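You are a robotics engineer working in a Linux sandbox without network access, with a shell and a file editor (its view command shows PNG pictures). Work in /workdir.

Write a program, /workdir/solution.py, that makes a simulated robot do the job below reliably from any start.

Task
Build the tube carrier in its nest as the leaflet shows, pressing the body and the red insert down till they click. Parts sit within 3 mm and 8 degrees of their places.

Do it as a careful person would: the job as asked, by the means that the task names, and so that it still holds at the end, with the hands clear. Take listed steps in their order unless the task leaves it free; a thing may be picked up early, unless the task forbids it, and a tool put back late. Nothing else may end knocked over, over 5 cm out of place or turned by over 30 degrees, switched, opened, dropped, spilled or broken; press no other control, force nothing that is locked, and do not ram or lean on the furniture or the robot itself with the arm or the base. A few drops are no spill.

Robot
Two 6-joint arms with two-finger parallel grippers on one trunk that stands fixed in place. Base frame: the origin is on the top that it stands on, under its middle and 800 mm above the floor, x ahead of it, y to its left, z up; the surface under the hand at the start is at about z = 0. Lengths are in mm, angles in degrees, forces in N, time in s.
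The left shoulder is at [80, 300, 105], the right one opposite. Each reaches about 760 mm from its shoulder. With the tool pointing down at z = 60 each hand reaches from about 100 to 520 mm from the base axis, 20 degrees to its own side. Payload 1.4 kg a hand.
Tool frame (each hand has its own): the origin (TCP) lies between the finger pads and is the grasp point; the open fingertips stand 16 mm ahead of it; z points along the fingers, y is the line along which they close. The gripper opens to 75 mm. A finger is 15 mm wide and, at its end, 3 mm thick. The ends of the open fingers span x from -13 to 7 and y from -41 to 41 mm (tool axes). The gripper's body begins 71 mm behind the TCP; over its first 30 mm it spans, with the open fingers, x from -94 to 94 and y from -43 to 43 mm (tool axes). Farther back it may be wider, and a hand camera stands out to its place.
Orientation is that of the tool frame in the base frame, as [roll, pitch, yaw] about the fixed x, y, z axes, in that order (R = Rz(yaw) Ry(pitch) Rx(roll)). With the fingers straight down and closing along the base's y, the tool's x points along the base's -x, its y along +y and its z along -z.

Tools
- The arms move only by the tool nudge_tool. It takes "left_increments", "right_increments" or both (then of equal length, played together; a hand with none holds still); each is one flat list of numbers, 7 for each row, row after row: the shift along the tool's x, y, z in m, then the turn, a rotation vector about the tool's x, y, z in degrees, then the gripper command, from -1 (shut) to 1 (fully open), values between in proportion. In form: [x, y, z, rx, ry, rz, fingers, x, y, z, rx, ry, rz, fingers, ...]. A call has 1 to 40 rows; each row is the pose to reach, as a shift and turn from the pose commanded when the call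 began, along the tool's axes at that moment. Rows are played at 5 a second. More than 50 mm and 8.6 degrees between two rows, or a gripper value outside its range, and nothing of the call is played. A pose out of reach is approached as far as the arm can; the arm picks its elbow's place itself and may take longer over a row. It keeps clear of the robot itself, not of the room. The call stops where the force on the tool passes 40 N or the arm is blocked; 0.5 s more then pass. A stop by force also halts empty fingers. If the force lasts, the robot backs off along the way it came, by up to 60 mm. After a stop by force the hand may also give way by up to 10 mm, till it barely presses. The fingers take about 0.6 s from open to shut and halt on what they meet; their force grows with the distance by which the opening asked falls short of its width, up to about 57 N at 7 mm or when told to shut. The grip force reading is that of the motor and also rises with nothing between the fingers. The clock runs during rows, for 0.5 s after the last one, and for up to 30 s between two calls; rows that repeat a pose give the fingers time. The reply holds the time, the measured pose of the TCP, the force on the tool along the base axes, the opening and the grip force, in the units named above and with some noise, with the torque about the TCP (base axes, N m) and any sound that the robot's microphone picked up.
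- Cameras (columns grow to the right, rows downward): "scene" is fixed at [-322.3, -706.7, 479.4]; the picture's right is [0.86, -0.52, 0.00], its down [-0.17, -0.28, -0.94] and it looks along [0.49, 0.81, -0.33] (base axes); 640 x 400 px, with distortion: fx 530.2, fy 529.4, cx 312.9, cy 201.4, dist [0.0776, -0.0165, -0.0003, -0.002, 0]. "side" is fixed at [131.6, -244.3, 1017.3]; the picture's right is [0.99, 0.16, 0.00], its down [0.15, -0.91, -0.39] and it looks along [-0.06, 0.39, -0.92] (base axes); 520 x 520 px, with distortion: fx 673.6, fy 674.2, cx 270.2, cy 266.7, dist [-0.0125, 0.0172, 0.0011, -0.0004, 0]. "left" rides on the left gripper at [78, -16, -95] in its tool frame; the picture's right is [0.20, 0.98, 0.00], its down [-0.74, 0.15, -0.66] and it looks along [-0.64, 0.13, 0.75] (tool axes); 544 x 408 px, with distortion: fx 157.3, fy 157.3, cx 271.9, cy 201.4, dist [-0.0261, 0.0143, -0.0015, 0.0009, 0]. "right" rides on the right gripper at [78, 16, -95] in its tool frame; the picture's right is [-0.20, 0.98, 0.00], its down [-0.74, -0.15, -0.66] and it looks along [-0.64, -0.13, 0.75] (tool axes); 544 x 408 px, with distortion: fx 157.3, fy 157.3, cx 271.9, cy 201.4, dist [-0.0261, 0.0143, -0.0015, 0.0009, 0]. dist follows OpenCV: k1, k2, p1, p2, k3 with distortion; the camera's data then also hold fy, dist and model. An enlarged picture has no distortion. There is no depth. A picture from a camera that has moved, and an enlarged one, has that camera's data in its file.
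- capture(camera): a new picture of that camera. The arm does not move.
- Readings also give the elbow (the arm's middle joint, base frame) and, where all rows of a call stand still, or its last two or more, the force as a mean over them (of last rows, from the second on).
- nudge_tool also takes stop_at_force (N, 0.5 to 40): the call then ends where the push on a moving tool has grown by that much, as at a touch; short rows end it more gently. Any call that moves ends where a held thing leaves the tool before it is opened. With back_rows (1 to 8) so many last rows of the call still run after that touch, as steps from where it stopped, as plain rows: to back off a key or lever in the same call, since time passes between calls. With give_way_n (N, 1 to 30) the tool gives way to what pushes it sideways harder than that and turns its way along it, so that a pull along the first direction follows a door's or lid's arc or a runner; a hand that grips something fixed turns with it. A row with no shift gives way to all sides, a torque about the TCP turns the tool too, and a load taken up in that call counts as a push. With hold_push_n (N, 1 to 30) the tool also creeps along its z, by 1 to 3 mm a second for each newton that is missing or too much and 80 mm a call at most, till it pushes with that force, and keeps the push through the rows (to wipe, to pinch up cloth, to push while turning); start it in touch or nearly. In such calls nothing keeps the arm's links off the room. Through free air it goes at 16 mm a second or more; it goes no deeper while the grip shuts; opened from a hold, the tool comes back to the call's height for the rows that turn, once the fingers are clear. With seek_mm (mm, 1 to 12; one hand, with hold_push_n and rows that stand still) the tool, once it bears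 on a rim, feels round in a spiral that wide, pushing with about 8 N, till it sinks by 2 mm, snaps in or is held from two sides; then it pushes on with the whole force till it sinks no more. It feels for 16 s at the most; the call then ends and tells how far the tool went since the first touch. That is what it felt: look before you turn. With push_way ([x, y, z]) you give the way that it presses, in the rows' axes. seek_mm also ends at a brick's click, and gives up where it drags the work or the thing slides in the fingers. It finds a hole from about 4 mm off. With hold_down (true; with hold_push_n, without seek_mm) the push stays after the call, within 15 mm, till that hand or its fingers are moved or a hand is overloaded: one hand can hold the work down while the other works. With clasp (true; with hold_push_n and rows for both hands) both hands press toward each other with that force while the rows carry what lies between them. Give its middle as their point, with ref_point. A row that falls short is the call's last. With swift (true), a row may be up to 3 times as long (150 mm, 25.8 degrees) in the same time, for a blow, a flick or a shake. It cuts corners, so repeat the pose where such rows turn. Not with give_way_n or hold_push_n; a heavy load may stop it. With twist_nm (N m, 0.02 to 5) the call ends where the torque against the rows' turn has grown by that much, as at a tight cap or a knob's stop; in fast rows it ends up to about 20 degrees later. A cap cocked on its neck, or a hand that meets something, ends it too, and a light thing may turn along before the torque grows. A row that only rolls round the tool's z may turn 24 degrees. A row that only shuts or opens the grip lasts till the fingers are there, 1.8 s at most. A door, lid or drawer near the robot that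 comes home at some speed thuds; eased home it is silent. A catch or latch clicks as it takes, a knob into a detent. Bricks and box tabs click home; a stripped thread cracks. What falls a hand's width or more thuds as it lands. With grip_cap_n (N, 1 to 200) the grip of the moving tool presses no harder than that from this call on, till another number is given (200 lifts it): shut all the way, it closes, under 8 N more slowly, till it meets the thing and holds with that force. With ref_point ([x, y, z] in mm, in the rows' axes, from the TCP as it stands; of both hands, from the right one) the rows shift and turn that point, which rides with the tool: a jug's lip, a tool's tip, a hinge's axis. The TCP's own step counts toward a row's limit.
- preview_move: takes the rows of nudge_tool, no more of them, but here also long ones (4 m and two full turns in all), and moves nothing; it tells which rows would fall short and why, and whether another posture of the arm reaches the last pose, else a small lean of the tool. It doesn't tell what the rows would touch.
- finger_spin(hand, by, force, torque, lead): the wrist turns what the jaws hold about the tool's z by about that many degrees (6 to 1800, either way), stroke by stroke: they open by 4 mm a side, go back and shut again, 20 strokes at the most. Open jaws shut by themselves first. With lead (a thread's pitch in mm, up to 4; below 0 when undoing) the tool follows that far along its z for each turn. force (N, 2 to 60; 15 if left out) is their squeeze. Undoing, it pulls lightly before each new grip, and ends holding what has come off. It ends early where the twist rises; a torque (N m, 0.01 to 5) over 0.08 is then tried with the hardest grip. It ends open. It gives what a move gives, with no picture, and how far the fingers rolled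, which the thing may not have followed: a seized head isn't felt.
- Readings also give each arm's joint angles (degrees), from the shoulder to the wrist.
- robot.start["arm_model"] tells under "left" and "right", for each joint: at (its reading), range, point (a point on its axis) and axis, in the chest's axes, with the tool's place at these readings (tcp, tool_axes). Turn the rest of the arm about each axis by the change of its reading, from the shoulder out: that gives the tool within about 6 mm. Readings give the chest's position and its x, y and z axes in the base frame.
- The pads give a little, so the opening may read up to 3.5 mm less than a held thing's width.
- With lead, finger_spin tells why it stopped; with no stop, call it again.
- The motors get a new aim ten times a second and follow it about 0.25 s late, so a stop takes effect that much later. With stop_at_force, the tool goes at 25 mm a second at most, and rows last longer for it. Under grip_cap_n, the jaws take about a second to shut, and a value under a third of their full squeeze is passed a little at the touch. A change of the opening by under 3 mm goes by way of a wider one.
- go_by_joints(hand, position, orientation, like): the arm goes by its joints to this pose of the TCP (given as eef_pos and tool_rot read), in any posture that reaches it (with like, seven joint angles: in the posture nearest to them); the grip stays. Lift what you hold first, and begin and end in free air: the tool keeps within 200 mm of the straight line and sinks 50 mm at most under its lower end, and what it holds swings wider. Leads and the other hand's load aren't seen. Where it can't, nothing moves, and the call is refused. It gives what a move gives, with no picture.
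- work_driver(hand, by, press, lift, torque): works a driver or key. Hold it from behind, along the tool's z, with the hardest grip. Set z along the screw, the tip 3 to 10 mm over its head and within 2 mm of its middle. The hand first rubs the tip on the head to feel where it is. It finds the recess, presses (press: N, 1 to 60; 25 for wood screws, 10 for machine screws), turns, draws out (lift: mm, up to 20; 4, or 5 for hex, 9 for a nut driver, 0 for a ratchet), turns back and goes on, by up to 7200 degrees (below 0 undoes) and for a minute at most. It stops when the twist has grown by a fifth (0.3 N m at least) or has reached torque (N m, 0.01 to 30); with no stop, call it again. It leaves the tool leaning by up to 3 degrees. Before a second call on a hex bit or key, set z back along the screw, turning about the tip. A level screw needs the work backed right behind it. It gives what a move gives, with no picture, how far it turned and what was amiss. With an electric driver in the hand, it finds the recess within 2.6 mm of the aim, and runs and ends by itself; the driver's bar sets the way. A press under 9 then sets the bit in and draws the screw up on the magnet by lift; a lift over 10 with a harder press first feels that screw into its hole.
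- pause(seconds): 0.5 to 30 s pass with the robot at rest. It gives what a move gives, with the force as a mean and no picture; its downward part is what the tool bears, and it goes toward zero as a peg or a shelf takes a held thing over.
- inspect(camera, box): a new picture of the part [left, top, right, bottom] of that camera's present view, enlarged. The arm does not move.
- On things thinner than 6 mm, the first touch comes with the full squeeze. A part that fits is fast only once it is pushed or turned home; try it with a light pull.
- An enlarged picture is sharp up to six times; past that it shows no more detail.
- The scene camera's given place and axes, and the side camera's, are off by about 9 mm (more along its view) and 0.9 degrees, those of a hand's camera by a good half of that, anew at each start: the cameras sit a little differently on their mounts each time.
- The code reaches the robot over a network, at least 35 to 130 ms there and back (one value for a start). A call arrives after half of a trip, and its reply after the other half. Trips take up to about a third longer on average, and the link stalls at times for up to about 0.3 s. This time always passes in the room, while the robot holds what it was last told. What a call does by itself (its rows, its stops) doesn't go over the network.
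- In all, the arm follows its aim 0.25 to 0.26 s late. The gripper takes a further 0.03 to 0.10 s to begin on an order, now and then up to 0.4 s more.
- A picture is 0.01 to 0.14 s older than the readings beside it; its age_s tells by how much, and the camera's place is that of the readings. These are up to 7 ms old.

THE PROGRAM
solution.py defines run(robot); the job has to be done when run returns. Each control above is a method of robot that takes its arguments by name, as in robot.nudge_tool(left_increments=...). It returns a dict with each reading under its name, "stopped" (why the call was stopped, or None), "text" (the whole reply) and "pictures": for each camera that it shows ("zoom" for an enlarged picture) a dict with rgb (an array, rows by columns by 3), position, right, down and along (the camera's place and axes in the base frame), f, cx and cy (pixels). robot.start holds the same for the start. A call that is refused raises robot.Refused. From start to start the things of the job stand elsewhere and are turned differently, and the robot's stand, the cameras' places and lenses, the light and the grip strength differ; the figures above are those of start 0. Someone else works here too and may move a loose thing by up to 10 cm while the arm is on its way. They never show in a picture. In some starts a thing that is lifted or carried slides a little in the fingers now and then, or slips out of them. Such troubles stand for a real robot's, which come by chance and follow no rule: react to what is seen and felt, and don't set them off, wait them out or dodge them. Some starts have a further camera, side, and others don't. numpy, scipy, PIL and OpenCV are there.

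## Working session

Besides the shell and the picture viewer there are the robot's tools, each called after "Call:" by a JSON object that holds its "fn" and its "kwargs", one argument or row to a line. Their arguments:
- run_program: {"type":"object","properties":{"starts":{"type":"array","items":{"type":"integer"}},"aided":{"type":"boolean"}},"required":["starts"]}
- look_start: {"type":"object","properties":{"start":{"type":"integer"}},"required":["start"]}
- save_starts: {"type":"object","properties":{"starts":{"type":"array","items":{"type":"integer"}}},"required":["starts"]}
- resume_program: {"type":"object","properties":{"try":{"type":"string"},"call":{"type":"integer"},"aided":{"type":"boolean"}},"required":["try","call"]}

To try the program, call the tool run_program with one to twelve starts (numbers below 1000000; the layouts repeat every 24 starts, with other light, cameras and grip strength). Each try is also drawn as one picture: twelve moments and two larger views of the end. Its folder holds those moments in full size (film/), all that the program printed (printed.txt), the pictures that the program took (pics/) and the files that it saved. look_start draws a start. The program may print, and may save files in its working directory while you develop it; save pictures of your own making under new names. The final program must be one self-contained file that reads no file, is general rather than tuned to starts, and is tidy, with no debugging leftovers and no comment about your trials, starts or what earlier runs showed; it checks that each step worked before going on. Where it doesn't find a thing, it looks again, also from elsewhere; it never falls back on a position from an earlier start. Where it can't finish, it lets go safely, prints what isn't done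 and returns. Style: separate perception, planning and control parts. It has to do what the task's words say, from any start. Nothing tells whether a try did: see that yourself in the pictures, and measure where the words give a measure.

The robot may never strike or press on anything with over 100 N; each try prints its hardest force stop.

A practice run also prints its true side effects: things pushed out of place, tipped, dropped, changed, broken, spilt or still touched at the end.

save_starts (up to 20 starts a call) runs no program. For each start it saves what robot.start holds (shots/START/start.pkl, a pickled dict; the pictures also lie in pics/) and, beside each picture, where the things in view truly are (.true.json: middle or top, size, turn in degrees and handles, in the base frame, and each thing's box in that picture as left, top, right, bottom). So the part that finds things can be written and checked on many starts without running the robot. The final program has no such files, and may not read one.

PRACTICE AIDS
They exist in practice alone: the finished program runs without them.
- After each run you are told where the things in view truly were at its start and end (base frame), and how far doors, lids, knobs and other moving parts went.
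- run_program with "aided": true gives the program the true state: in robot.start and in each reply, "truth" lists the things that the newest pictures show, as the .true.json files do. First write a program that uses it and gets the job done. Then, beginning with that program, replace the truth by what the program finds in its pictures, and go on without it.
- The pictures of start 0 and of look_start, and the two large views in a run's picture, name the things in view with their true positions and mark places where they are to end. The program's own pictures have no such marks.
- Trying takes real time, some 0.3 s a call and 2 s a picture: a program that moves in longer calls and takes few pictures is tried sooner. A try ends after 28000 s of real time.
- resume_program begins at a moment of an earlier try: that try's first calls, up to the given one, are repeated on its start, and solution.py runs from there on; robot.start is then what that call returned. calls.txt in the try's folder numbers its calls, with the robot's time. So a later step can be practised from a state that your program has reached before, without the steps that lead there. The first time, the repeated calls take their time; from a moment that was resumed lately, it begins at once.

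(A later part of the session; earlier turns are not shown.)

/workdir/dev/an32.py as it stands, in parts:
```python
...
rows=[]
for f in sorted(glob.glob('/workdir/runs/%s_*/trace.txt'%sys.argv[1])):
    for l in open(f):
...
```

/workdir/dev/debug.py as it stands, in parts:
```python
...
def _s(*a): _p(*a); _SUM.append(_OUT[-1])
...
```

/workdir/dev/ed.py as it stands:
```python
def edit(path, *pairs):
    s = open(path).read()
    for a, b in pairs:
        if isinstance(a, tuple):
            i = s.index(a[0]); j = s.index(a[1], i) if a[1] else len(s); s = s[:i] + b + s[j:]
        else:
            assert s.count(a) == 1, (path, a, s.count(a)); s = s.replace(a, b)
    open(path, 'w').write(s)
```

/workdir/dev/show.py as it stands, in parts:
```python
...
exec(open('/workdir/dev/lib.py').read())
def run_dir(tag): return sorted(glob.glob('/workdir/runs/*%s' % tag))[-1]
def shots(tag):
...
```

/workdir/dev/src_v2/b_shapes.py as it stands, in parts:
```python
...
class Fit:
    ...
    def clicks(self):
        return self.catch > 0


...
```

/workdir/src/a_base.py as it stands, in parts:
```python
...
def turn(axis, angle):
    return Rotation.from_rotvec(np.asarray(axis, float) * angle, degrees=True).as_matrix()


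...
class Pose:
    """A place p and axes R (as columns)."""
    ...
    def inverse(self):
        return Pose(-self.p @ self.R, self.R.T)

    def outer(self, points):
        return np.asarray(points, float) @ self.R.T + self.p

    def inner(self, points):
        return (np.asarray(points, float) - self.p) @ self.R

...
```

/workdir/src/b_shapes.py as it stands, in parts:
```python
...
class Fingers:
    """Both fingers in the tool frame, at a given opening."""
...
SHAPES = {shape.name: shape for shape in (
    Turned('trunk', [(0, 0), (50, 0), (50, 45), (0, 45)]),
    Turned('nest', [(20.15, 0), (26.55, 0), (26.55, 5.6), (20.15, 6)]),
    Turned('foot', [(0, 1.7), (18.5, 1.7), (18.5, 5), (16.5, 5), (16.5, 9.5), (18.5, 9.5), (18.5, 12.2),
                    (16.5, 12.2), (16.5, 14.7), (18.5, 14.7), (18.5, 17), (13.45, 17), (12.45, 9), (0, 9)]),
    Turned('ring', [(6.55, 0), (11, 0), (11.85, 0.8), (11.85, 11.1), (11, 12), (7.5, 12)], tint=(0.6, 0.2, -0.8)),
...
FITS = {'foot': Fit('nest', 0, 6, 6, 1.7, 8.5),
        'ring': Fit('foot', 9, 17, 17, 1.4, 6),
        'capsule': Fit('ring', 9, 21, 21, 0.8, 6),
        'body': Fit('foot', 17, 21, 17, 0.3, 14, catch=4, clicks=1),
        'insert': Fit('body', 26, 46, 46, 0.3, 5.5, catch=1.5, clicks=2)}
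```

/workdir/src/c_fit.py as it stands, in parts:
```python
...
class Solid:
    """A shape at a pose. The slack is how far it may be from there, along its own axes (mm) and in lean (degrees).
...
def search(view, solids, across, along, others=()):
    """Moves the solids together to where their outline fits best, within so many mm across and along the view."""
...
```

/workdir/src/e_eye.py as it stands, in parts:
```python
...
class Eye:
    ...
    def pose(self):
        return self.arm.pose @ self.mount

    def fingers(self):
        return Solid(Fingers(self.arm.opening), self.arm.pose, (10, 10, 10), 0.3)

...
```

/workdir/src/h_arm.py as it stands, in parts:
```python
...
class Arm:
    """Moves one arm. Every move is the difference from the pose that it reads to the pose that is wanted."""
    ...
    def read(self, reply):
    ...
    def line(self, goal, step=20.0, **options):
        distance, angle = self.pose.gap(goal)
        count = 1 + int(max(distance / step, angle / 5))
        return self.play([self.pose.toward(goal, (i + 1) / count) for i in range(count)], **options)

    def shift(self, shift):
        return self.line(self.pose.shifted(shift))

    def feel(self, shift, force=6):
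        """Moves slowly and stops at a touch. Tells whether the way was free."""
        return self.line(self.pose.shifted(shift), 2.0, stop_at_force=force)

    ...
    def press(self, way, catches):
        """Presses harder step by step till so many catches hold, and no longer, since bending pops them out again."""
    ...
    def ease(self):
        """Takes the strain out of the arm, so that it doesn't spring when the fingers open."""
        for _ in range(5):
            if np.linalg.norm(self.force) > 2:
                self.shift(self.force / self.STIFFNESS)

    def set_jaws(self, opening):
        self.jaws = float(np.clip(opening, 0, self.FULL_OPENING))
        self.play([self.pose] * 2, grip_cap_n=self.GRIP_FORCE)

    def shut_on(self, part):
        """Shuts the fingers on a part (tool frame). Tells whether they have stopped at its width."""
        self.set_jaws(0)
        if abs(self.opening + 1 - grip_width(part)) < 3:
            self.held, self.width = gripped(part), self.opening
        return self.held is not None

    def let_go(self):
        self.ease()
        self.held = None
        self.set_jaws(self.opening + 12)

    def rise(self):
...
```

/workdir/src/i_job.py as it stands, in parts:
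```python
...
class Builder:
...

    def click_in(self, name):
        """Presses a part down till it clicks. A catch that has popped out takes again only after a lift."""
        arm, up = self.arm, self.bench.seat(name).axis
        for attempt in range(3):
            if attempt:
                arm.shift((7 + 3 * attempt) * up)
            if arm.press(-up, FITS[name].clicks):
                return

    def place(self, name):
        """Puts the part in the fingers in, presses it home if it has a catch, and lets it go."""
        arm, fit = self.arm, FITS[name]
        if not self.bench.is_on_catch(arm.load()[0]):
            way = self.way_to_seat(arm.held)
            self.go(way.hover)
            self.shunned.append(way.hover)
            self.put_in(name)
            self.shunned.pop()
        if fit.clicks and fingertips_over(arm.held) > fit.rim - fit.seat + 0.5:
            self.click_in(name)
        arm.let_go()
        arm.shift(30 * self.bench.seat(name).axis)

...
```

```bash
cd /workdir; cat > dev/tr.sh <<'E'
#!/bin/bash
# tr.sh RUN from to : compact trace
python - "$@" <<'P'
import sys,re,glob
d=sorted(glob.glob('/workdir/runs/*'+sys.argv[1]))[-1]; a,b=int(sys.argv[2]),int(sys.argv[3]); keep=sys.argv[4].split(',') if len(sys.argv)>4 else ['foot','ring','capsule','body','insert']
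n=0; last=''; out=[]
for l in open(d+'/trace.txt'):
    l=l.rstrip()
    m=re.search(r'#(\d+)',l)
    if m: n=int(m[1])
    if not a<=n<=b or re.match(r'== (find|survey|fetch)|  mount',l): continue
    if l.startswith('      truth'):
        t=' '.join(k[0]+v.replace('.0','').replace(' ','') for k,v in re.findall(r'(\w+)(\[[^]]*\])',l) if k in keep)
        if t and t!=last and out: out[-1]+='  T '+t; last=t
        continue
    l=re.sub(r'\[ +','[',re.sub(r'  +',' ',l)).replace("the force on the tool changed by as much as was asked; the commanded pose now lies",'force')
    out.append(re.sub(r' t\d+ l n',' n',l)[:190])
print('\n'.join(out))
P
E
chmod +x dev/tr.sh; dev/tr.sh 027_start19 296 400 foot,body,insert | head -110
```

```text
 #296 n12 d[-0.4 0.2 23.4] g0 feel -> p[184.8 100.6 73.3] F[-0.3 0. 0. ] op25.9  T f[184,99,15] b[184,99,38] i[184,99,47]
 #297 look nest p[183.6 103.3 8. ] lean[-0.1 -0.6] sup 0.90 | foot [0.6 -0.8 -0. ] 0.84 | body [0.6 -0.8 17. ] 0.93 || held insert p[0.7 -0.4 38.2] lean[0.4 0.5] sup 0.74 at [0.7 -1.3 27.2] 
 #298 n1 d[-0. -0. 4.] g0 -> p[185.3 100.9 71.8] F[0.7 -1.6 3.7] op25.9 {'heard': 'snap'}  T f[184,99,14] b[184,99,38] i[184,99,46]
 #299 n1 d[-1.7 -0.2 -3.7] g0 -> p[185.2 101.2 72.1] F[-0.1 0.1 1.2] op25.9  T f[184,99,15] b[184,99,38] i[184,99,46]
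 #300 n1 d[-0.1 -0.1 10. ] g0 -> p[185.5 100.9 71.4] F[1.2 -1.1 10.2] op25.9  T f[184,99,14] b[184,99,37] i[184,99,46]
 #301 n1 d[-0. 0. 0.] g0 -> p[185. 100.6 71.4] F[-0.4 0.5 8.2] op25.9
 #302 n1 d[0. -0. 0.] g0 -> p[184.9 99.9 71.3] F[-1.3 0.9 9.3] op25.9
 #303 n1 d[0. -0. 0.] g0 -> p[184.8 99.4 71.5] F[-1. 0.8 8.1] op25.9  T f[184,99,14] b[184,99,38] i[184,98,46]
 #304 n1 d[0. 0. 0.] g0 -> p[185.3 98.5 71.7] F[-0.2 0.1 8. ] op25.9  T f[184,99,15] b[184,98,38] i[184,98,46]
 #305 n1 d[-0. 0. -0.] g0 -> p[185.8 98.6 71.9] F[-0.3 -0.5 9. ] op25.9  T f[184,99,15] b[184,98,38] i[184,98,47]
 #306 n1 d[-0. -0. 0.] g0 -> p[184.7 97.9 71.8] F[-0.9 0.8 9.5] op25.9
 #307 n1 d[-0. -0. 0.] g0 -> p[184.7 97.8 71.9] F[-1.5 -0.5 8. ] op25.9 {'heard': 'pop'}
SABOTAGE pop after 6 1
 #308 n1 d[-0. 0. 0.] g0 -> p[185.4 100.9 71.3] F[0.4 -1.6 7.8] op25.9  T f[184,99,14] b[184,99,37] i[184,99,46]
 #309 n1 d[-1.4 -0.4 -7.8] g0 -> p[185.7 101. 71.6] F[-0.5 1.8 3.5] op25.9
 #310 n1 d[1.9 0.6 -3.4] g0 -> p[185.4 101.4 72.2] F[0.4 -0.9 0.1] op25.9  T f[184,99,14] b[184,99,38] i[184,99,46]
 #311 n1 d[0.2 0.1 -10. ] g0 -> p[186.2 100.6 79.4] F[0.7 -0.3 -0.8] op25.9  T f[184,99,15] b[185,98,45] i[185,98,53]
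 #312 n1 d[-0.1 -0. 4. ] g0 -> p[186.8 99.2 78.5] F[0.9 -0.1 0.2] op25.9  T f[184,99,15] b[186,97,44] i[186,97,53]
 #313 n1 d[-0. -0. 4.] g0 -> p[186.7 99.2 75.7] F[0.6 0. 1.9] op25.9  T f[184,99,14] b[186,97,41] i[186,97,50]
 #314 n1 d[-0. -0. 4.] g0 -> p[187. 99.3 75.5] F[0.1 -1.1 4.3] op25.9
 #315 n1 d[-0. -0. 4.] g0 -> p[186.9 99.5 75.2] F[-0.1 -1.3 9.2] op25.9  T f[184,99,14] b[185,98,41] i[185,98,50]
 #316 n1 d[-0. -0. 4.] g0 -> p[186.7 99.9 75. ] F[-0.8 -2.2 10.4] op25.9  T f[184,100,14] b[185,98,41] i[185,98,50]
 #317 n1 d[-0. -0. 4.] g0 -> p[186.6 99.8 74.7] F[-0.5 -1.4 13.6] op25.9  T f[183,100,14] b[185,98,41] i[185,98,49]
 #318 n1 d[-0. -0. 4.] g0 -> p[186.7 97.8 73.3] F[0.5 -0.5 14.5] op25.9  T f[183,100,14] b[186,97,40] i[186,97,49]
 #319 n1 d[0.1 -0. 4. ] g0 -> p[186.7 98.8 70.7] F[-0.3 -0.8 17.8] op25.9  T f[184,99,15] b[185,98,38] i[185,97,46]
 #320 n1 d[0. -0. 4.] g0 -> p[185.6 100.1 70.1] F[-0.1 0.3 20.7] op25.9  T f[184,99,14] b[184,99,37] i[184,98,46]
 #321 n1 d[0. -0. 4.] g0 -> p[185.1 100.6 69.9] F[-0.3 -0.7 22.5] op25.9  T f[184,99,14] b[184,99,37] i[184,99,46]
 #322 n1 d[0. -0. 4.] g0 -> p[184.8 100.8 69.4] F[-1.3 0.6 25.6] op25.9
 #323 n1 d[0.1 -0. 4. ] g0 -> p[184.3 102.2 68.3] F[-0.4 0.2 27.5] op25.9
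 #324 n1 d[0. -0. 4.] g0 -> p[184.3 102.7 66.9] F[-0.7 0.6 29. ] op25.9
 #325 n2 d[0.9 0.1 -29. ] g0 -> p[184.9 100.8 70.7] F[-0.7 1. 7.4] op25.9
 #326 n1 d[1.2 0. -7.4] g0 -> p[184.8 101.1 71.1] F[-0.9 0.5 3.2] op25.9
 #327 n1 d[0.9 -0.5 -3.2] g0 -> p[183.8 102. 71.4] F[0.2 0.7 1.6] op25.9  T f[184,99,14] b[183,100,38] i[183,100,46]
 #328 n1 d[-0.1 0.1 -13. ] g0 -> p[183.8 101.2 82.9] F[-0.9 0.9 -0.7] op25.9  T f[184,100,15] b[184,100,49] i[184,99,57]
 #329 n1 d[-0. -0. 4.] g0 -> p[184.7 101. 78.9] F[0.9 -0.6 -0.1] op25.9  T f[184,100,15] b[183,100,45] i[184,100,54]
 #330 n1 d[-0. -0. 4.] g0 -> p[184.5 101.4 74.7] F[0.2 -0.5 0.5] op25.9  T f[183,100,15] b[183,100,41] i[183,100,49]
 #331 n1 d[-0. -0. 4.] g0 -> p[185.2 101.4 72.5] F[0.3 0.3 2.2] op25.9  T f[183,100,14] b[183,100,39] i[183,100,47]
 #332 n1 d[-0. -0. 4.] g0 -> p[184.7 100.7 71.2] F[-0.8 0.3 5.8] op25.9  T f[183,100,15] b[183,100,38] i[183,100,46]
 #333 n1 d[-0. -0. 4.] g0 -> p[184.6 100.7 71. ] F[-0.2 0. 9.3] op25.9  T f[183,100,14] b[183,100,38] i[183,100,46]
 #334 n1 d[-0. -0. 4.] g0 -> p[184.8 101.4 70.5] F[-0.7 -0.1 10.8] op25.9  T f[183,100,14] b[183,100,37] i[183,100,46]
 #335 n1 d[0. -0. 4.] g0 -> p[184.8 101.4 70.3] F[0.5 -0.4 13.6] op25.9
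 #336 n1 d[0. -0. 4.] g0 -> p[184.3 101.9 70.2] F[0.4 -1.9 16. ] op25.9
 #337 n1 d[0. -0. 4.] g0 -> p[184.7 102.1 70. ] F[-0.4 0.9 19.4] op25.9
 #338 n1 d[0. -0. 4.] g0 -> p[184.5 102.3 69.7] F[1.5 -0.7 20.9] op25.9
 #339 n1 d[0.1 -0. 4. ] g0 -> p[184.4 103. 69.3] F[-0.3 -0.6 24. ] op25.9
 #340 n1 d[0.1 -0. 4. ] g0 -> p[183.1 103.5 68.1] F[0.4 0.2 27. ] op25.9
 #341 n1 d[0. -0. 4.] g0 -> p[183.1 104.1 67. ] F[-0.6 -0.4 28.2] op25.9
 #342 n2 d[-0.1 -0.4 -28.2] g0 -> p[185. 102.4 70.7] F[-1.3 0.2 9.3] op25.9
 #343 n1 d[0.8 -0.9 -9.3] g0 -> p[183.8 101.9 71.4] F[0.2 0.6 2.6] op25.9  T f[183,100,14] b[183,100,38] i[183,100,46]
 #344 n1 d[0.4 0.5 -2.6] g0 -> p[184.1 102. 72.6] F[0.1 0.6 0.7] op25.9  T f[183,100,15] b[183,100,39] i[184,100,47]
 #345 n2 d[-0. 0. 0.] g38 -> p[184.9 101.7 72.4] F[0.4 0.5 0.3] op38.0  T f[183,100,15] b[183,100,39] i[183,100,47]
 #346 n2 d[-0.2 0.3 -30. ] g38 -> p[183.1 103. 97.8] F[0.6 0.2 -0.4] op38.0
== recover #346 t326
 #347 n2 d[-0. -0. 0.] g50 -> p[184. 101.9 100.4] F[-0.4 0. -0.6] op50.0
== pick insert #347 t327
== get_over insert #347 t327
 #349 recognise near [184.1 101.9 61. ] -> insert p[183.8 103.8 35.5] lean[-0.6 -0.6] sup 0.63 axis [-0.1 -0.1 10. ] mid [183.7 103.6 49.5] ev 19
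 way [232.8 -57.9 105. -9.8 -0.4] clear 6 merit 7 open 42
 #351 n2 d[1.1 0.3 -4.6] g42 -> p[184.2 102.7 104.7] F[0.2 -1.4 0.5] op43.2
 #353 look nest p[184.1 103. 8.7] lean[0.1 -0.9] sup 0.84 | foot [0.3 0.2 0. ] 0.78 | body [0.4 -0.2 17. ] 0.54
 #354 recognise near [183.7 103.6 49.5] -> insert p[184.7 102.6 35.7] lean[-0.8 -0.4] sup 0.63 axis [-0.1 -0.1 10. ] mid [184.5 102.5 49.7] ev 19
 refreshed trunk trunk p[0. 0. 0.] lean[0. 0.] sup 0.00 clutter [] leaflet [357.7 315.6 2.3]
 way [234.1 -57.9 105. 0.1 0.1] clear 6 merit 7 open 42
 #356 n2 d[-0.9 -0.1 -0.3] g42 -> p[182.5 102.7 105.2] F[0.5 0.1 -0.1] op43.2
== grip #356 t359
 #357 look insert p[184.2 103.9 35.8] lean[-0.4 -0.6] sup 0.87 in tool [-0.1 1.1 69.4]
 #358 n1 d[-0.4 0.7 5.4] g42 -> p[183.4 102.1 101.7] F[-0.8 -0.8 0.9] op43.2
 #359 n1 d[0.3 0.5 1.9] g42 -> p[182.7 103.6 99.7] F[0.7 -1.2 -0.1] op43.2
 #360 n1 d[-0.9 0.4 -0.1] g42 -> p[183.6 103.9 99.5] F[-0.6 0.5 0.1] op43.2
 #361 look insert p[184.6 103.8 35.5] lean[-0.4 -0.5] sup 0.88 in tool [-1. -0.1 64. ]
 #362 n1 d[-1. -0.1 13. ] g42 -> p[184.8 102.9 87.5] F[-0.6 -0.3 0.8] op43.2
 #363 n1 d[0.2 -0.3 1. ] g42 -> p[184.6 102.5 86.3] F[0.4 0.1 -0.1] op43.2
 #364 look insert p[184.2 103.5 35.3] lean[-0.4 -0.8] sup 0.81 in tool [1. -0.6 51. ]
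 #365 n1 d[0.3 -0.4 2.5] g42 -> p[183.9 102.9 82.8] F[1.1 -0.8 0.4] op43.2
 #366 n1 d[-0.2 -0.1 -1. ] g42 -> p[184.2 103.3 82.8] F[0.3 1.2 -0.4] op43.2
 #367 n1 d[-0.4 -0.4 -1. ] g42 -> p[184.8 101.8 83.6] F[0.8 0.5 -0.2] op43.2
 #368 look insert p[183.7 103.7 35.3] lean[-0.3 -0.8] sup 0.82 in tool [2.1 -0.6 48.3]
 #369 n1 d[1. -0.4 0.8] g42 -> p[185. 101.8 83.5] F[-0.3 0.1 -0.6] op43.2
 #370 n1 d[1. -0.5 0.7] g42 -> p[183.8 102.1 83.1] F[0.7 0. 0.6] op43.2
 #371 look insert p[183.4 103.2 35.5] lean[-0.4 -0.8] sup 0.82 in tool [1. -0.4 47.6]
 #372 n5 d[0.5 -0.4 9.1] g42 feel -> p[183.3 101.8 75.1] F[1.3 -0.2 0.5] op43.2
 #373 n1 d[0.4 0.2 1.1] g42 -> p[182.8 103.1 73. ] F[0. 0.8 0. ] op43.2
 #374 n1 d[-0.5 0. -1. ] g42 -> p[182.8 103.2 73. ] F[-0.6 -0.6 -0.5] op43.2
 #375 n1 d[-0.6 0. -1. ] g42 -> p[183. 103. 73.4] F[-0.7 0.7 -0.2] op43.2
 #376 look insert p[183.6 103.5 35.1] lean[-0.1 -0.7] sup 0.78 in tool [-0.1 0.3 38.3]
 #377 n2 d[-0. 0. 0.] g0 -> p[183.2 102.4 73.9] F[0.3 0.1 -0.8] op26.0
 shut True op 26.0 want 26.4 upright pitch 0
== place insert #377 t375
 #378 n1 d[0. -0. 4.] g0 -> p[183.9 102.5 73.3] F[0.7 -0.3 2.5] op26.0  T f[183,100,14] b[183,100,39] i[183,100,47]
 #379 n1 d[0. -0. 4.] g0 -> p[184.2 102.7 72. ] F[0.1 -1. 5.3] op26.0  T f[183,100,14] b[183,100,38] i[183,100,46]
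 #380 n1 d[0.1 -0. 4. ] g0 -> p[183.8 102.8 71.9] F[0.9 -1.1 8.9] op26.0  T f[183,100,14] b[183,100,37] i[183,100,46]
 #381 n1 d[0.1 -0. 4. ] g0 -> p[183.6 102.8 71.6] F[0.3 0.3 11.5] op26.0
 #382 n1 d[0.1 -0. 4. ] g0 -> p[183.7 102.8 71.3] F[1.3 -0.3 14.2] op26.0
 #383 n1 d[0.1 -0. 4. ] g0 -> p[183.5 103.7 71.2] F[0. -0.8 17. ] op26.0  T f[183,101,14] b[183,100,37] i[183,101,46]
 #384 n1 d[0.1 -0. 4. ] g0 -> p[183.6 103.6 70.9] F[0. -0.4 20.7] op26.0  T f[183,101,14] b[183,100,37] i[183,100,46]
 #385 n1 d[0.1 -0. 4. ] g0 -> p[183.6 103.5 70.7] F[1. -1.1 22.4] op26.0
 #386 n1 d[0.1 -0. 4. ] g0 -> p[183.6 103.7 69.9] F[-0.8 -0.6 26.2] op26.0
 #387 n1 d[0.2 -0. 4. ] g0 -> p[182.4 104.7 68.3] F[0.1 1.3 27.5] op26.0  T f[183,100,14] b[183,100,37] i[183,100,46]
 #388 n1 d[0.2 -0. 4. ] g0 -> p[181.8 104.6 66.6] F[0.1 0.2 29.8] op26.0
 #389 n2 d[-0.6 0.6 -29.8] g0 -> p[183.4 102.2 71.5] F[-0.4 1.4 10.9] op26.0
 #390 n1 d[1.2 0.5 -10.9] g0 -> p[183. 103.7 72.6] F[-0.5 0.5 -1. ] op26.0  T f[183,100,15] b[183,101,38] i[183,101,46]
 #391 n1 d[-0.3 0.1 -10. ] g0 -> p[183.3 104.2 80.8] F[-0.7 0.6 -0.8] op26.0  T f[183,100,15] b[182,101,46] i[183,101,55]
 #392 n1 d[0.1 -0. 4. ] g0 -> p[183.3 103. 78.2] F[0.2 -0.2 0.3] op26.0  T f[183,100,15] b[183,101,43] i[183,101,52]
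 #393 n1 d[0.1 -0. 4. ] g0 -> p[183.7 103.1 74.3] F[-0.1 -0.9 0.1] op26.0  T f[183,101,15] b[183,101,40] i[183,101,48]
 #394 n1 d[0.1 -0. 4. ] g0 -> p[183.4 102.7 72.3] F[-0.1 -0.8 3.9] op26.0  T f[183,101,14] b[183,101,38] i[183,101,47]
 #395 n1 d[0.1 -0. 4. ] g0 -> p[183.7 102.4 71.9] F[0.1 -0.9 6.5] op26.0  T f[183,101,14] b[183,101,38] i[183,100,46]
 #396 n1 d[0.1 -0. 4. ] g0 -> p[184. 102.6 71.7] F[0. -1.8 9.2] op26.0  T f[183,101,14] b[183,101,37] i[183,101,46]
 #397 n1 d[0.1 -0. 4. ] g0 -> p[183.6 103.7 71.4] F[-0.5 -1.1 11.5] op26.0
 #398 n1 d[0.1 -0. 4. ] g0 -> p[183.7 103.7 71.1] F[0. -0.1 14.9] op26.0
 #399 n1 d[0.1 -0. 4. ] g0 -> p[183.5 103.8 71. ] F[0.1 -0.4 17.5] op26.0
```

```bash
cd /workdir; dev/tr.sh 027_start21 280 364 foot,body,insert | grep -v 'd\[[-0-9. ]* 4\. *\] g0 -> [^T{]*$' | head -70;  dev/tr.sh 027_start22 319 345 foot,body,insert
```

```text
 #280 n13 d[0.1 0.1 24.3] g0 feel -> p[178.7 153.6 75.3] F[0.3 -0.6 2.4] op25.6  T f[183,150,14] b[183,150,38] i[183,151,47]
 #281 look nest p[178.1 152.2 9.4] lean[0.9 0.3] sup 0.87 | foot [-0.5 0.4 -0. ] 0.87 | body [-0.5 0.4 17. ] 0.95 || held insert p[-0.7 -0.2 38.7] lean[0.3 -0. ] sup 0.79 at [-0.2 0.8 27.2] 
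 #282 n1 d[-0. -0. 4.] g0 -> p[178.9 153.1 74.3] F[-0.8 0.1 -0.1] op25.6 {'heard': 'snap'}  T f[183,150,15] b[183,150,38] i[183,150,46]
 #283 n1 d[-0.1 -0. 10. ] g0 -> p[178.8 153.4 73.5] F[1. -1. 12.5] op25.6  T f[183,151,14] b[183,150,37] i[183,150,46]
 #284 n1 d[-0. 0. 0.] g0 -> p[178.6 153.1 73.5] F[-0.7 0.5 12.7] op25.6
 #285 n1 d[0. 0. -0.] g0 -> p[178.4 152.6 73.5] F[0.1 0.2 13.4] op25.6  T f[183,150,14] b[183,150,37] i[183,150,46]
 #286 n1 d[0. -0. 0.] g0 -> p[178.5 152.3 73.5] F[-0.4 -0.6 11.5] op25.6 {'heard': 'pop'}
SABOTAGE pop after 2 1
 #287 n1 d[0. 0. 0.] g0 -> p[178.5 153.4 73.6] F[0.7 -0.1 12.2] op25.6  T f[183,151,14] b[182,151,37] i[182,151,46]
 #288 n1 d[-0.4 0.4 -12.2] g0 -> p[178.2 154.2 74.3] F[0.1 -0.2 0.9] op25.6  T f[183,151,14] b[182,151,38] i[182,151,46]
 #289 n1 d[0. 0.1 -10. ] g0 -> p[178.9 154.5 81.2] F[0.1 0.8 -1.3] op25.6  T f[183,151,15] b[183,151,44] i[183,151,53]
 #290 n1 d[-0.1 -0. 4. ] g0 -> p[180. 153.6 79.1] F[0.4 0.3 0.4] op25.6  T f[183,151,15] b[184,150,42] i[184,150,51]
 #291 n1 d[-0. -0. 4.] g0 -> p[179.6 153.5 75.4] F[0. -0.8 2.9] op25.6  T f[184,150,14] b[184,150,39] i[184,150,47]
 #292 n1 d[-0.1 -0. 4. ] g0 -> p[179.8 153.3 74.2] F[-0.1 -0.1 4. ] op25.6  T f[184,150,14] b[184,150,37] i[184,150,46]
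 #294 n1 d[-0. -0. 4.] g0 -> p[179.3 153.2 73.7] F[0.7 -0.8 12.4] op25.6  T f[184,150,14] b[184,151,37] i[183,151,46]
 #295 n1 d[-0. -0. 4.] g0 -> p[179.5 153.8 73.6] F[0. -0.9 14.1] op25.6  T f[183,150,14] b[183,151,37] i[183,151,46]
 #297 n1 d[-0. -0. 4.] g0 -> p[179.4 153.8 73.1] F[0.1 -0.5 22.9] op25.6  T f[183,151,14] b[183,151,37] i[183,151,46]
 #301 n2 d[-0.6 -0.3 -28.9] g0 -> p[178.9 153.6 73.8] F[-0.2 -0.2 5.6] op25.6
 #302 n1 d[-0. -0.3 -5.6] g0 -> p[179.4 154. 74.3] F[-1.9 0.9 0.8] op25.6  T f[183,151,15] b[183,151,38] i[183,151,46]
 #303 n1 d[1.9 -0.9 -0.8] g0 -> p[178.8 153.6 74.4] F[1.2 -0.6 2.4] op25.6
 #304 n1 d[-1.2 0.6 -2.4] g0 -> p[179.2 153.7 75.4] F[0. 0.2 0.9] op25.6  T f[183,151,15] b[183,151,39] i[183,151,47]
 #305 n1 d[0.2 0.1 -13. ] g0 -> p[179.7 154. 86.1] F[0.1 0. -1.4] op25.6  T f[183,151,15] b[184,151,49] i[184,150,58]
 #306 n1 d[-0.1 -0. 4. ] g0 -> p[180.3 153.7 84.9] F[0.9 -0.4 0.5] op25.6  T f[183,151,15] b[183,151,48] i[184,151,57]
 #307 n1 d[-0.1 -0. 4. ] g0 -> p[179.8 153.5 81.9] F[-0.5 0.1 -0.4] op25.6  T f[183,151,15] b[183,151,45] i[184,151,54]
 #308 n1 d[-0.1 -0. 4. ] g0 -> p[179.9 153.1 78.2] F[-0.1 -0.1 0.2] op25.6  T f[183,151,15] b[184,150,42] i[184,150,50]
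 #309 n1 d[-0. -0. 4.] g0 -> p[179.7 153.6 75.1] F[-0.3 -0.3 1.8] op25.6  T f[183,151,14] b[183,151,39] i[183,151,47]
 #310 n1 d[-0. -0. 4.] g0 -> p[179.5 153.1 74. ] F[-0.3 0.5 5.6] op25.6  T f[183,151,15] b[184,151,38] i[184,151,46]
 #311 n1 d[-0. -0. 4.] g0 -> p[179.7 153.2 73.7] F[0.5 -0.4 9.1] op25.6  T f[183,151,14] b[184,151,37] i[184,151,46]
 #312 n1 d[-0. -0. 4.] g0 -> p[179.4 153.1 73.5] F[0.6 -1.1 12.3] op25.6  T f[183,151,14] b[183,151,37] i[184,151,46]
 #313 n1 d[-0. -0. 4.] g0 -> p[178.9 152.8 73.2] F[0.4 -1.9 18.8] op25.6  T f[183,151,14] b[183,151,37] i[183,151,46]
 #319 n2 d[-1.2 -1.1 -30.2] g0 -> p[178.6 153. 73.6] F[0. 1.9 8.6] op25.6
 #320 n1 d[1.5 1.1 -8.6] g0 -> p[179.3 153.7 76.1] F[-0.5 1.4 -0.3] op25.6  T f[183,151,15] b[184,150,39] i[184,150,48]
 #321 n2 d[-0. 0. -0.] g38 -> p[179.6 153.6 76. ] F[-0.3 0.4 0.1] op37.4  T f[183,151,15] b[184,151,39] i[184,151,47]
 #322 n2 d[0.1 0.2 -30. ] g38 -> p[179.7 154.2 103.1] F[-1. 0.6 -0.5] op37.4
== recover #322 t402
 #323 n2 d[-0. -0. 0.] g49 -> p[180. 153.5 104.8] F[-0.6 0.4 -1.4] op49.5
== pick insert #323 t403
== get_over insert #323 t403
 #325 recognise near [178.5 152.9 62.4] -> insert p[178.2 153.9 37.9] lean[0.8 0.3] sup 0.81 axis [0.1 0.1 10. ] mid [178.4 153.9 51.9] ev 44
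 way [188.6 -50.9 106.3 -0.2 -0.3] clear 7 merit 7 open 42
 #327 n1 d[0.7 -0.6 -1.5] g42 -> p[179.7 153.1 106.9] F[0.2 -0.7 -0.3] op42.6
 #329 look nest p[177.5 153.1 10.5] lean[1.5 0.1] sup 0.90 | foot [0.1 0.8 0. ] 0.71 | body [0.4 0.6 17. ] 0.59
 #330 recognise near [178.4 153.9 51.9] -> insert p[178.5 153.9 37.8] lean[0.8 0.4] sup 0.61 axis [0.1 0.1 10. ] mid [178.7 154. 51.8] ev 19
 refreshed trunk trunk p[-2.1 -9.8 5. ] lean[1.4 0.3] sup 0.68 clutter [] leaflet [309.1 349. 3.6]
 way [188.7 -50.8 106.3 -0.2 -0.2] clear 6 merit 7 open 42
 #332 n1 d[0.8 0.2 0.6] g42 -> p[179.4 154.2 107. ] F[0.3 -0.6 0.7] op42.6
== grip #332 t434
 #333 look insert p[179. 154. 37.9] lean[0.7 0.5] sup 0.86 in tool [-0.1 0.5 69.1]
 #334 n1 d[-0.4 0.4 5.1] g42 -> p[178.7 153.9 102.4] F[-0.3 -0.4 -0.5] op42.6
 #335 n1 d[-0.5 0.8 0.5] g42 -> p[179.6 154. 101.7] F[-0.7 0.6 -0.5] op42.6
 #336 look insert p[179.3 153.8 37.4] lean[0.7 0.5] sup 0.86 in tool [0.2 0.5 64.3]
 #337 n1 d[-0.2 0.4 13.3] g42 -> p[179. 154. 89.1] F[0.4 -0.3 -0.6] op42.6
 #338 n1 d[-0.5 0.6 0.7] g42 -> p[179.8 153.9 87.8] F[0.1 -0.7 0.3] op42.6
 #339 look insert p[179.3 153.4 36.9] lean[0.7 0.3] sup 0.82 in tool [0.2 0. 50.9]
 #340 n1 d[-0.3 0. 2.4] g42 -> p[180.3 154. 85.5] F[1.3 -0.7 0.4] op42.6
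 #341 look insert p[179.4 153.3 37.1] lean[0.7 0.4] sup 0.81 in tool [0.2 -0.4 48.5]
 #342 n5 d[-0.3 -0.4 10. ] g42 feel -> p[181. 153.3 75.8] F[0. 0.2 0.1] op42.6
 #343 n1 d[0.5 -0.4 0.3] g42 -> p[181. 153.4 75.8] F[0.6 -0.2 1.4] op42.6
 #344 n1 d[0.4 -0.5 0.3] g42 -> p[179.9 153.7 75. ] F[-0.8 0.6 -0.1] op42.6
 #345 look insert p[178.9 152.8 37. ] lean[0.9 0.5] sup 0.78 in tool [0. -0.8 38. ]
 #346 n2 d[0. 0. 0.] g0 -> p[179.8 153.6 75. ] F[-0.3 -0.6 0.9] op25.6
 shut True op 25.6 want 26.4 upright pitch 0
== place insert #346 t445
 #347 n1 d[0.1 -0. 4. ] g0 -> p[179.5 153.2 74.5] F[0.2 0.6 4.3] op25.6  T f[183,151,14] b[184,151,38] i[184,151,47]
 #348 n1 d[0.1 -0. 4. ] g0 -> p[179.5 153.3 73.3] F[-0.2 -1.1 7.4] op25.6  T f[183,151,14] b[184,151,37] i[184,151,46]
 #356 n1 d[0.1 -0. 4. ] g0 -> p[177.7 154.7 68.4] F[-0.6 0.5 31.5] op25.6 {'heard': 'snap'}
 #357 n2 d[0.1 -0.6 -31.5] g0 -> p[179.2 153.3 72.8] F[-0.2 1.3 7.4] op25.6  T f[184,151,14] b[184,151,38] i[184,151,46]
 #358 n1 d[0.9 0.5 -7.4] g0 -> p[179.2 154.6 73.7] F[-0.5 0.5 -0.9] op25.6  T f[183,151,15] b[184,151,38] i[184,151,46]
 #359 n2 d[-0. 0. -0.] g38 -> p[178.7 154.1 72.3] F[1.1 0.5 1.2] op37.5  T f[183,151,15] b[183,151,38] i[183,151,46]
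 #360 n2 d[-0.7 0.2 -30. ] g38 -> p[178.7 155.6 101. ] F[0.1 -0.7 -0.1] op37.5
 #319 n12 d[0.2 -0.4 23. ] g0 feel -> p[177.8 145.8 74.8] F[0.2 0.8 0.6] op25.6  T f[184,149,15] b[184,149,38] i[183,149,48]
 #320 look nest p[175.8 144.6 9. ] lean[1.1 2.3] sup 0.91 | foot [0.7 -0.6 -0. ] 0.83 | body [0.8 -0.7 17. ] 0.92 || held insert p[0.4 -0.4 38. ] lean[0.1 0.4] sup 0.79 at [0.9 -1.1 27.8] le
 #321 n1 d[0. -0.1 4. ] g0 -> p[177.5 146. 73.1] F[1.5 -0.5 0.5] op25.6 {'heard': 'snap'}  T f[184,149,15] b[183,149,38] i[183,149,46]
 #322 n1 d[0.1 -0.2 10. ] g0 -> p[177.4 145.7 72.3] F[0.3 -0.7 11.9] op25.6  T f[183,149,14] b[183,149,37] i[183,149,46]
 #323 n1 d[-0. 0. -0.] g0 -> p[177.3 145.7 72.2] F[1.2 -0.2 11.3] op25.6
 #324 n1 d[-0. 0. -0.] g0 -> p[176.9 145.1 72.1] F[0.3 0.6 11.8] op25.6 {'heard': 'pop'}
SABOTAGE pop after 1 1
 #325 n1 d[0. -0. 0.] g0 -> p[176.8 146.2 72.1] F[0.2 -0.5 11.3] op25.6
 #326 n1 d[-0.9 -0.3 -11.3] g0 -> p[177.2 146.4 72.8] F[-1. 0.2 3.9] op25.6  T f[183,149,15] b[183,149,38] i[183,149,46]
 #327 n1 d[0.6 -0.7 -3.9] g0 -> p[177. 146.2 74.8] F[-0.4 0.5 -1.9] op25.6  T f[183,149,15] b[183,149,40] i[183,149,48]
 #328 n1 d[0.7 0. 1.9] g0 -> p[177.2 146. 74.7] F[0.4 1. -0.2] op25.6
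 #329 n1 d[-0.2 0.3 -10. ] g0 -> p[177.4 147.2 80.9] F[-0.3 0.1 -1.6] op25.6  T f[183,149,15] b[183,150,45] i[183,150,54]
 #330 n1 d[0. -0.1 4. ] g0 -> p[178.6 145.2 79.5] F[0.2 -1.1 -0.6] op25.6  T f[183,149,15] b[184,148,44] i[184,148,53]
 #331 n1 d[0. -0.1 4. ] g0 -> p[178.2 145.8 75.3] F[-0.7 -0.6 -0.8] op25.6  T f[184,149,15] b[184,149,40] i[184,149,49]
 #332 n1 d[0. -0.1 4. ] g0 -> p[177.7 145.5 73.8] F[0.7 0.2 3. ] op25.6  T f[184,149,14] b[184,149,38] i[184,149,47]
 #333 n1 d[0. -0.1 4. ] g0 -> p[177.4 145.3 72.4] F[0.1 -0.6 7.5] op25.6  T f[184,149,14] b[184,149,37] i[183,149,46]
 #334 n1 d[0. -0.1 4. ] g0 -> p[177. 145. 72.3] F[0.8 -1. 9.6] op25.6  T f[184,149,14] b[183,149,37] i[183,149,46]
 #335 n1 d[0. -0.1 4. ] g0 -> p[176.6 145.2 72.1] F[0.4 -0.3 11.8] op25.6  T f[183,149,14] b[183,149,37] i[183,149,46]
 #336 n1 d[0. -0.1 4. ] g0 -> p[176.4 145.4 71.9] F[0.8 -0.3 17.3] op25.6
 #337 n1 d[0.1 -0.1 4. ] g0 -> p[176.7 145.2 71.4] F[0.5 0.9 19. ] op25.6
 #338 n1 d[0.1 -0.1 4. ] g0 -> p[176.7 145. 71.1] F[0.9 -0.4 22.5] op25.6
 #339 n1 d[0.1 -0.1 4. ] g0 -> p[175.9 145.8 69.7] F[0.6 0.6 25.5] op25.6
 #340 n1 d[0.1 -0.1 4. ] g0 -> p[175.8 146.2 67.8] F[0.4 -0.2 27.6] op25.6
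 #341 n1 d[0.1 -0.1 4. ] g0 -> p[175.4 146.3 65. ] F[0.3 1. 28.4] op25.6 {'heard': 'snap'}
 #342 n2 d[-0.5 0.6 -28.4] g0 -> p[177.1 145.2 69.5] F[-0.7 0.6 5.8] op25.6  T f[183,149,15] b[183,149,38] i[183,149,46]
 #343 n1 d[0.6 -0.2 -5.8] g0 -> p[176.6 146. 70.8] F[-1.1 0. 0.6] op25.6  T f[183,150,16] b[183,150,39] i[182,149,47]
 #344 n2 d[0. 0. 0.] g38 -> p[176.5 145.9 70.5] F[-1. 1.8 0. ] op37.8  T f[183,150,15] b[183,150,38] i[183,150,46]
 #345 n2 d[-0.5 0.9 -30. ] g38 -> p[175.4 146. 95.6] F[0.3 0.5 -0.3] op37.8
```

```bash
cd /workdir; cat > /tmp/e.py <<'E'
exec(open('/workdir/dev/ed.py').read())
edit('src/i_job.py',
 (('    def click_in(self, name):', '    def place(self'), '''    def click_in(self, name):
        """Presses a part down till it clicks. If a catch is still open, it presses the part under it too, if that has
        one: it may have popped out, and takes again only under the fingers."""
        arm, fit = self.arm, FITS[name]
        up = self.bench.seat(name).axis
        if not arm.press(-up, fit.clicks) and FITS[fit.host].clicks:
            host, seat = SHAPES[fit.host], self.bench.seat(fit.host)
            arm.let_go(2 * host.radius)
            arm.feel((host.height - 10 - seat.inner(arm.pose.outer(Fingers.CORNERS))[:, 2].min()) * up)
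            if arm.shut_on(Solid(host, arm.pose.inverse() @ seat)):
                arm.press(-up, fit.clicks)

'''),
 ("        arm.shift(30 * self.bench.seat(name).axis)", "        arm.shift(30 * self.bench.seat(name).axis)"))
edit('src/h_arm.py',
 ('''    def let_go(self):
        self.ease()
        self.held = None
        self.set_jaws(self.opening + 12)
''', '''    def let_go(self, width=0):
        """Opens the fingers clear of what they hold, and of a given width."""
        self.ease()
        self.held = None
        self.set_jaws(max(self.opening, width) + 12)
'''))
E
python /tmp/e.py; cat > dev/pop.py <<'E'
_press = Arm.press; _popped = []
def _sab_press(self, way, catches):
    ok = _press(self, way, catches)
    if ok and catches == 2 and not _popped:
        _popped.append(1)
        self.shift(16 * way); start = self.pose.R
        for i in range(14):
            self.line(Pose(self.pose.p + 2 * way, turn(X, 0.7) @ self.pose.R))
            if self.catches < 2: break
        _s('SABOTAGE pop after', i, self.catches)
        self.line(Pose(self.pose.p, start))
        self.ease()
        return self.catches >= 2
    return ok
Arm.press = _sab_press
E
dev/mk.sh dev/pop.py; cat > dev/an35.py <<'E'
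import glob,re
for d in sorted(glob.glob('/workdir/runs/0[12][579]_start*/trace.txt')):
    out=[]
    for l in open(d):
        if "'heard'" in l:
            m=re.search(r'#(\d+).* F\[([^]]*)\].*heard\': \'([^\']*)',l); out.append('%s %s %s'%(m[1],m[3],m[2].split()[-1]))
    print(d[14:-10],out)
E
python dev/an35.py
```

```text
1747 solution.py
015_start0 []
015_start14 []
015_start5 []
017_start1 ['235 snap 1.4', '289 snap 1.']
017_start10 []
017_start11 ['209 snap 5.6', '259 snap 4.5']
017_start2 ['221 snap 4.4']
017_start3 ['215 snap 11.7', '294 snap -1.1']
017_start4 ['218 snap 2.1', '288 snap 0.3']
017_start5 ['188 snap 4.5', '240 snap 2.4']
017_start6 ['234 snap 4.4', '282 snap 4.4']
017_start7 ['251 snap 2.7', '302 snap 4.1']
017_start8 ['217 snap 3.7', '273 snap 2.6']
017_start9 ['196 snap 6.', '247 snap 4.8']
019_start12 ['184 snap 5.2', '231 snap 4.9']
019_start13 []
019_start15 ['311 snap 14.7', '355 snap 3.7', '358 pop 13.7', '442 pop 9.2']
019_start16 ['181 snap 5.6', '227 snap 5.']
025_start13 []
025_start20 ['251 snap -0.1', '303 snap 3.1', '314 pop 7.1']
025_start23 ['211 snap 0.6', '255 snap 2.8']
025_start37 ['438 snap 4.2', '485 snap 0.4']
027_start13 ['226 snap 0.7', '273 snap 0.2', '287 pop 9.7', '302 snap 25.2']
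027_start17 ['231 snap 6.8', '278 snap 2.7']
027_start18 ['256 snap 4.8', '302 snap -0.3']
027_start19 ['247 snap 0.1', '298 snap 3.7', '307 pop 8.']
027_start20 ['278 snap 4.8', '321 snap 5.3']
027_start21 ['236 snap 5.8', '282 snap -0.1', '286 pop 11.5', '356 snap 31.5']
027_start22 ['269 snap 14.7', '321 snap 0.5', '324 pop 11.8', '341 snap 28.4']
027_start37 ['246 snap 5.5', '295 snap 0.']
```

Call:
{"fn": "run_program", "kwargs": {
  "starts": [19,21,22,2],
  "aided": true
}}

```text
start 19: the program ran to its end; ended at 271 s after 299 calls; force stops 0; side effects: none; picture: runs/028_start19/film.png
truly, at the start (base frame, mm): ribbed carrier foot middle [249.0, 294.0, 9.0], turned 102.0 degrees; brass ballast ring middle [158.0, 224.0, 6.0], turned 104.0 degrees; blue chip capsule middle [244.0, 147.0, 6.0], turned -10.0 degrees; numbered carrier body middle [208.0, 219.0, 15.0], turned 102.0 degrees; red funnel insert middle [241.0, 94.0, 14.0], turned -170.0 degrees; red plug middle [377.0, -277.0, 7.0], turned -90.0 degrees; blue plug middle [377.0, -343.0, 7.0], turned -90.0 degrees; red plug middle [377.0, -213.0, 7.0], turned -90.0 degrees; carrier leaflet middle [461.0, 254.0, 133.0], turned -86.0 degrees; green plug middle [377.0, -147.0, 7.0], turned -90.0 degrees; red lead middle [250.0, -245.0, 3.0]; green plug middle [377.0, -83.0, 7.0], turned -90.0 degrees; green lead middle [250.0, -115.0, 3.0]
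truly, at the end (base frame, mm): ribbed carrier foot middle [183.0, 100.0, 15.0], turned 85.0 degrees; brass ballast ring middle [182.0, 100.0, 21.0], turned 93.0 degrees; blue chip capsule middle [182.0, 99.0, 21.0], turned -80.0 degrees; numbered carrier body middle [183.0, 100.0, 38.0], turned 50.0 degrees; red funnel insert middle [183.0, 100.0, 46.0], turned 140.0 degrees; red plug middle [377.0, -277.0, 7.0], turned -90.0 degrees; blue plug middle [377.0, -343.0, 7.0], turned -90.0 degrees; red plug middle [377.0, -213.0, 7.0], turned -90.0 degrees; green plug middle [377.0, -147.0, 7.0], turned -90.0 degrees; red lead middle [250.0, -245.0, 3.0]; carrier leaflet middle [461.0, 254.0, 133.0], turned -86.0 degrees; green plug middle [377.0, -83.0, 7.0], turned -90.0 degrees; green lead middle [250.0, -115.0, 3.0]
#104 stopped in row 5 (left hand): the force on the tool changed by as much
#229 snap
#276 snap
#283 pop
SABOTAGE pop after 4 1
#291 snap
END calls 299 pics 96 t 270 real 704 cpu 78 mem 204

start 21: the program ran to its end; ended at 419 s after 345 calls; force stops 0; side effects: none; picture: runs/028_start21/film.png
truly, at the start (base frame, mm): ribbed carrier foot middle [144.0, 50.0, 9.0], turned -58.0 degrees; brass ballast ring middle [250.0, 39.0, 6.0], turned -163.0 degrees; blue chip capsule middle [228.0, 260.0, 6.0], turned 178.0 degrees; numbered carrier body middle [264.0, 98.0, 15.0], turned 42.0 degrees; red funnel insert middle [219.0, 343.0, 14.0], turned -12.0 degrees; blue plug middle [377.0, -293.0, 7.0], turned -90.0 degrees; red plug middle [377.0, -227.0, 7.0], turned -90.0 degrees; carrier leaflet middle [412.0, 392.0, 133.0], turned -86.0 degrees; red plug middle [377.0, -163.0, 7.0], turned -90.0 degrees; red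 lead middle [250.0, -195.0, 3.0]; green plug middle [377.0, -97.0, 7.0], turned -90.0 degrees; green plug middle [377.0, -33.0, 7.0], turned -90.0 degrees; green lead middle [250.0, -65.0, 3.0]
truly, at the end (base frame, mm): ribbed carrier foot middle [182.0, 150.0, 15.0], turned -65.0 degrees; brass ballast ring middle [182.0, 149.0, 21.0], turned -141.0 degrees; blue chip capsule middle [183.0, 150.0, 21.0], turned -155.0 degrees; numbered carrier body middle [182.0, 150.0, 38.0], turned 34.0 degrees; red funnel insert middle [182.0, 150.0, 46.0], turned -101.0 degrees; blue plug middle [377.0, -293.0, 7.0], turned -90.0 degrees; red plug middle [377.0, -227.0, 7.0], turned -90.0 degrees; red plug middle [377.0, -163.0, 7.0], turned -90.0 degrees; carrier leaflet middle [412.0, 392.0, 133.0], turned -86.0 degrees; red lead middle [250.0, -195.0, 3.0]; green plug middle [377.0, -97.0, 7.0], turned -90.0 degrees; green plug middle [377.0, -33.0, 7.0], turned -90.0 degrees; green lead middle [250.0, -65.0, 3.0]
#30 !! grip: the foot has moved
#173 check_seat capsule False
#175 check_seat capsule False
#220 snap
#266 snap
SABOTAGE pop after 13 2
#283 pop
#286 stopped in row 4 (left hand): the force on the tool changed by as much
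#339 snap
END calls 345 pics 119 t 419 real 1065 cpu 189 mem 175

start 22: the program ran to its end; ended at 270 s after 279 calls; force stops 0; side effects: none; picture: runs/028_start22/film.png
truly, at the start (base frame, mm): ribbed carrier foot middle [91.0, 96.0, 9.0], turned 89.0 degrees; brass ballast ring middle [254.0, 407.0, 6.0], turned -145.0 degrees; blue chip capsule middle [39.0, 153.0, 6.0], turned -140.0 degrees; numbered carrier body middle [250.0, 211.0, 15.0], turned 49.0 degrees; red funnel insert middle [182.0, 235.0, 14.0], turned 85.0 degrees; blue plug middle [377.0, -293.0, 7.0], turned -90.0 degrees; red plug middle [377.0, -227.0, 7.0], turned -90.0 degrees; carrier leaflet middle [449.0, 320.0, 133.0], turned -90.0 degrees; red plug middle [377.0, -163.0, 7.0], turned -90.0 degrees; red lead middle [250.0, -195.0, 3.0]; green plug middle [377.0, -97.0, 7.0], turned -90.0 degrees; green plug middle [377.0, -33.0, 7.0], turned -90.0 degrees; green lead middle [250.0, -65.0, 3.0]
truly, at the end (base frame, mm): ribbed carrier foot middle [183.0, 149.0, 15.0], turned 98.0 degrees; brass ballast ring middle [182.0, 148.0, 21.0], turned 135.0 degrees; blue chip capsule middle [182.0, 148.0, 21.0], turned -113.0 degrees; numbered carrier body middle [183.0, 149.0, 38.0], turned 24.0 degrees; red funnel insert middle [183.0, 149.0, 46.0], turned 25.0 degrees; blue plug middle [377.0, -293.0, 7.0], turned -90.0 degrees; red plug middle [377.0, -227.0, 7.0], turned -90.0 degrees; red plug middle [377.0, -163.0, 7.0], turned -90.0 degrees; carrier leaflet middle [449.0, 320.0, 133.0], turned -90.0 degrees; red lead middle [250.0, -195.0, 3.0]; green plug middle [377.0, -97.0, 7.0], turned -90.0 degrees; green plug middle [377.0, -33.0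, 7.0], turned -90.0 degrees; green lead middle [250.0, -65.0, 3.0]
#208 snap
#249 stopped in row 8 (left hand): the force on the tool changed by as much
#262 snap
#265 pop
SABOTAGE pop after 0 1
#272 snap
END calls 279 pics 95 t 270 real 675 cpu 77 mem 188

start 2: the program ran to its end; ended at 504 s after 411 calls; force stops 0; side effects: none; picture: runs/028_start2/film.png
truly, at the start (base frame, mm): ribbed carrier foot middle [269.0, 397.0, 9.0], turned 20.0 degrees; brass ballast ring middle [81.0, 80.0, 6.0], turned -165.0 degrees; blue chip capsule middle [146.0, -111.0, 6.0], turned -70.0 degrees; numbered carrier body middle [80.0, 140.0, 15.0], turned -125.0 degrees; red funnel insert middle [293.0, 304.0, 14.0], turned 107.0 degrees; blue plug middle [377.0, -293.0, 7.0], turned -90.0 degrees; red plug middle [377.0, -227.0, 7.0], turned -90.0 degrees; carrier leaflet middle [454.0, 302.0, 133.0], turned -90.0 degrees; red plug middle [377.0, -163.0, 7.0], turned -90.0 degrees; red lead middle [250.0, -195.0, 3.0]; green plug middle [377.0, -97.0, 7.0], turned -90.0 degrees; green plug middle [377.0, -33.0, 7.0], turned -90.0 degrees; green lead middle [250.0, -65.0, 3.0]
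truly, at the end (base frame, mm): ribbed carrier foot middle [183.0, 149.0, 15.0], turned -37.0 degrees; brass ballast ring middle [183.0, 150.0, 21.0], turned -162.0 degrees; blue chip capsule middle [183.0, 149.0, 21.0], turned -122.0 degrees; numbered carrier body middle [183.0, 149.0, 38.0], turned -123.0 degrees; red funnel insert middle [183.0, 149.0, 46.0], turned -85.0 degrees; blue plug middle [377.0, -293.0, 7.0], turned -90.0 degrees; red plug middle [377.0, -227.0, 7.0], turned -90.0 degrees; red plug middle [377.0, -163.0, 7.0], turned -90.0 degrees; carrier leaflet middle [454.0, 302.0, 133.0], turned -90.0 degrees; red lead middle [250.0, -195.0, 3.0]; green plug middle [377.0, -97.0, 7.0], turned -90.0 degrees; green plug middle [377.0, -33.0, 7.0], turned -90.0 degrees; green lead middle [250.0, -65.0, 3.0]
#205 snap
#238 stopped in row 12 (left hand): the held thing left the tool; the comma
#238 !! place: the insert is not in the fingers
#273 stopped in row 13 (left hand): the held thing left the tool; the comma thud
#273 !! set_down: the insert is not in the fingers
#310 stopped in row 14 (left hand): the force on the tool changed by as muc
#344 stopped in row 13 (left hand): the force on the tool changed by as muc
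#390 snap
#395 pop
SABOTAGE pop after 3 1
#403 snap
END calls 411 pics 133 t 504 real 1193 cpu 198 mem 196
```

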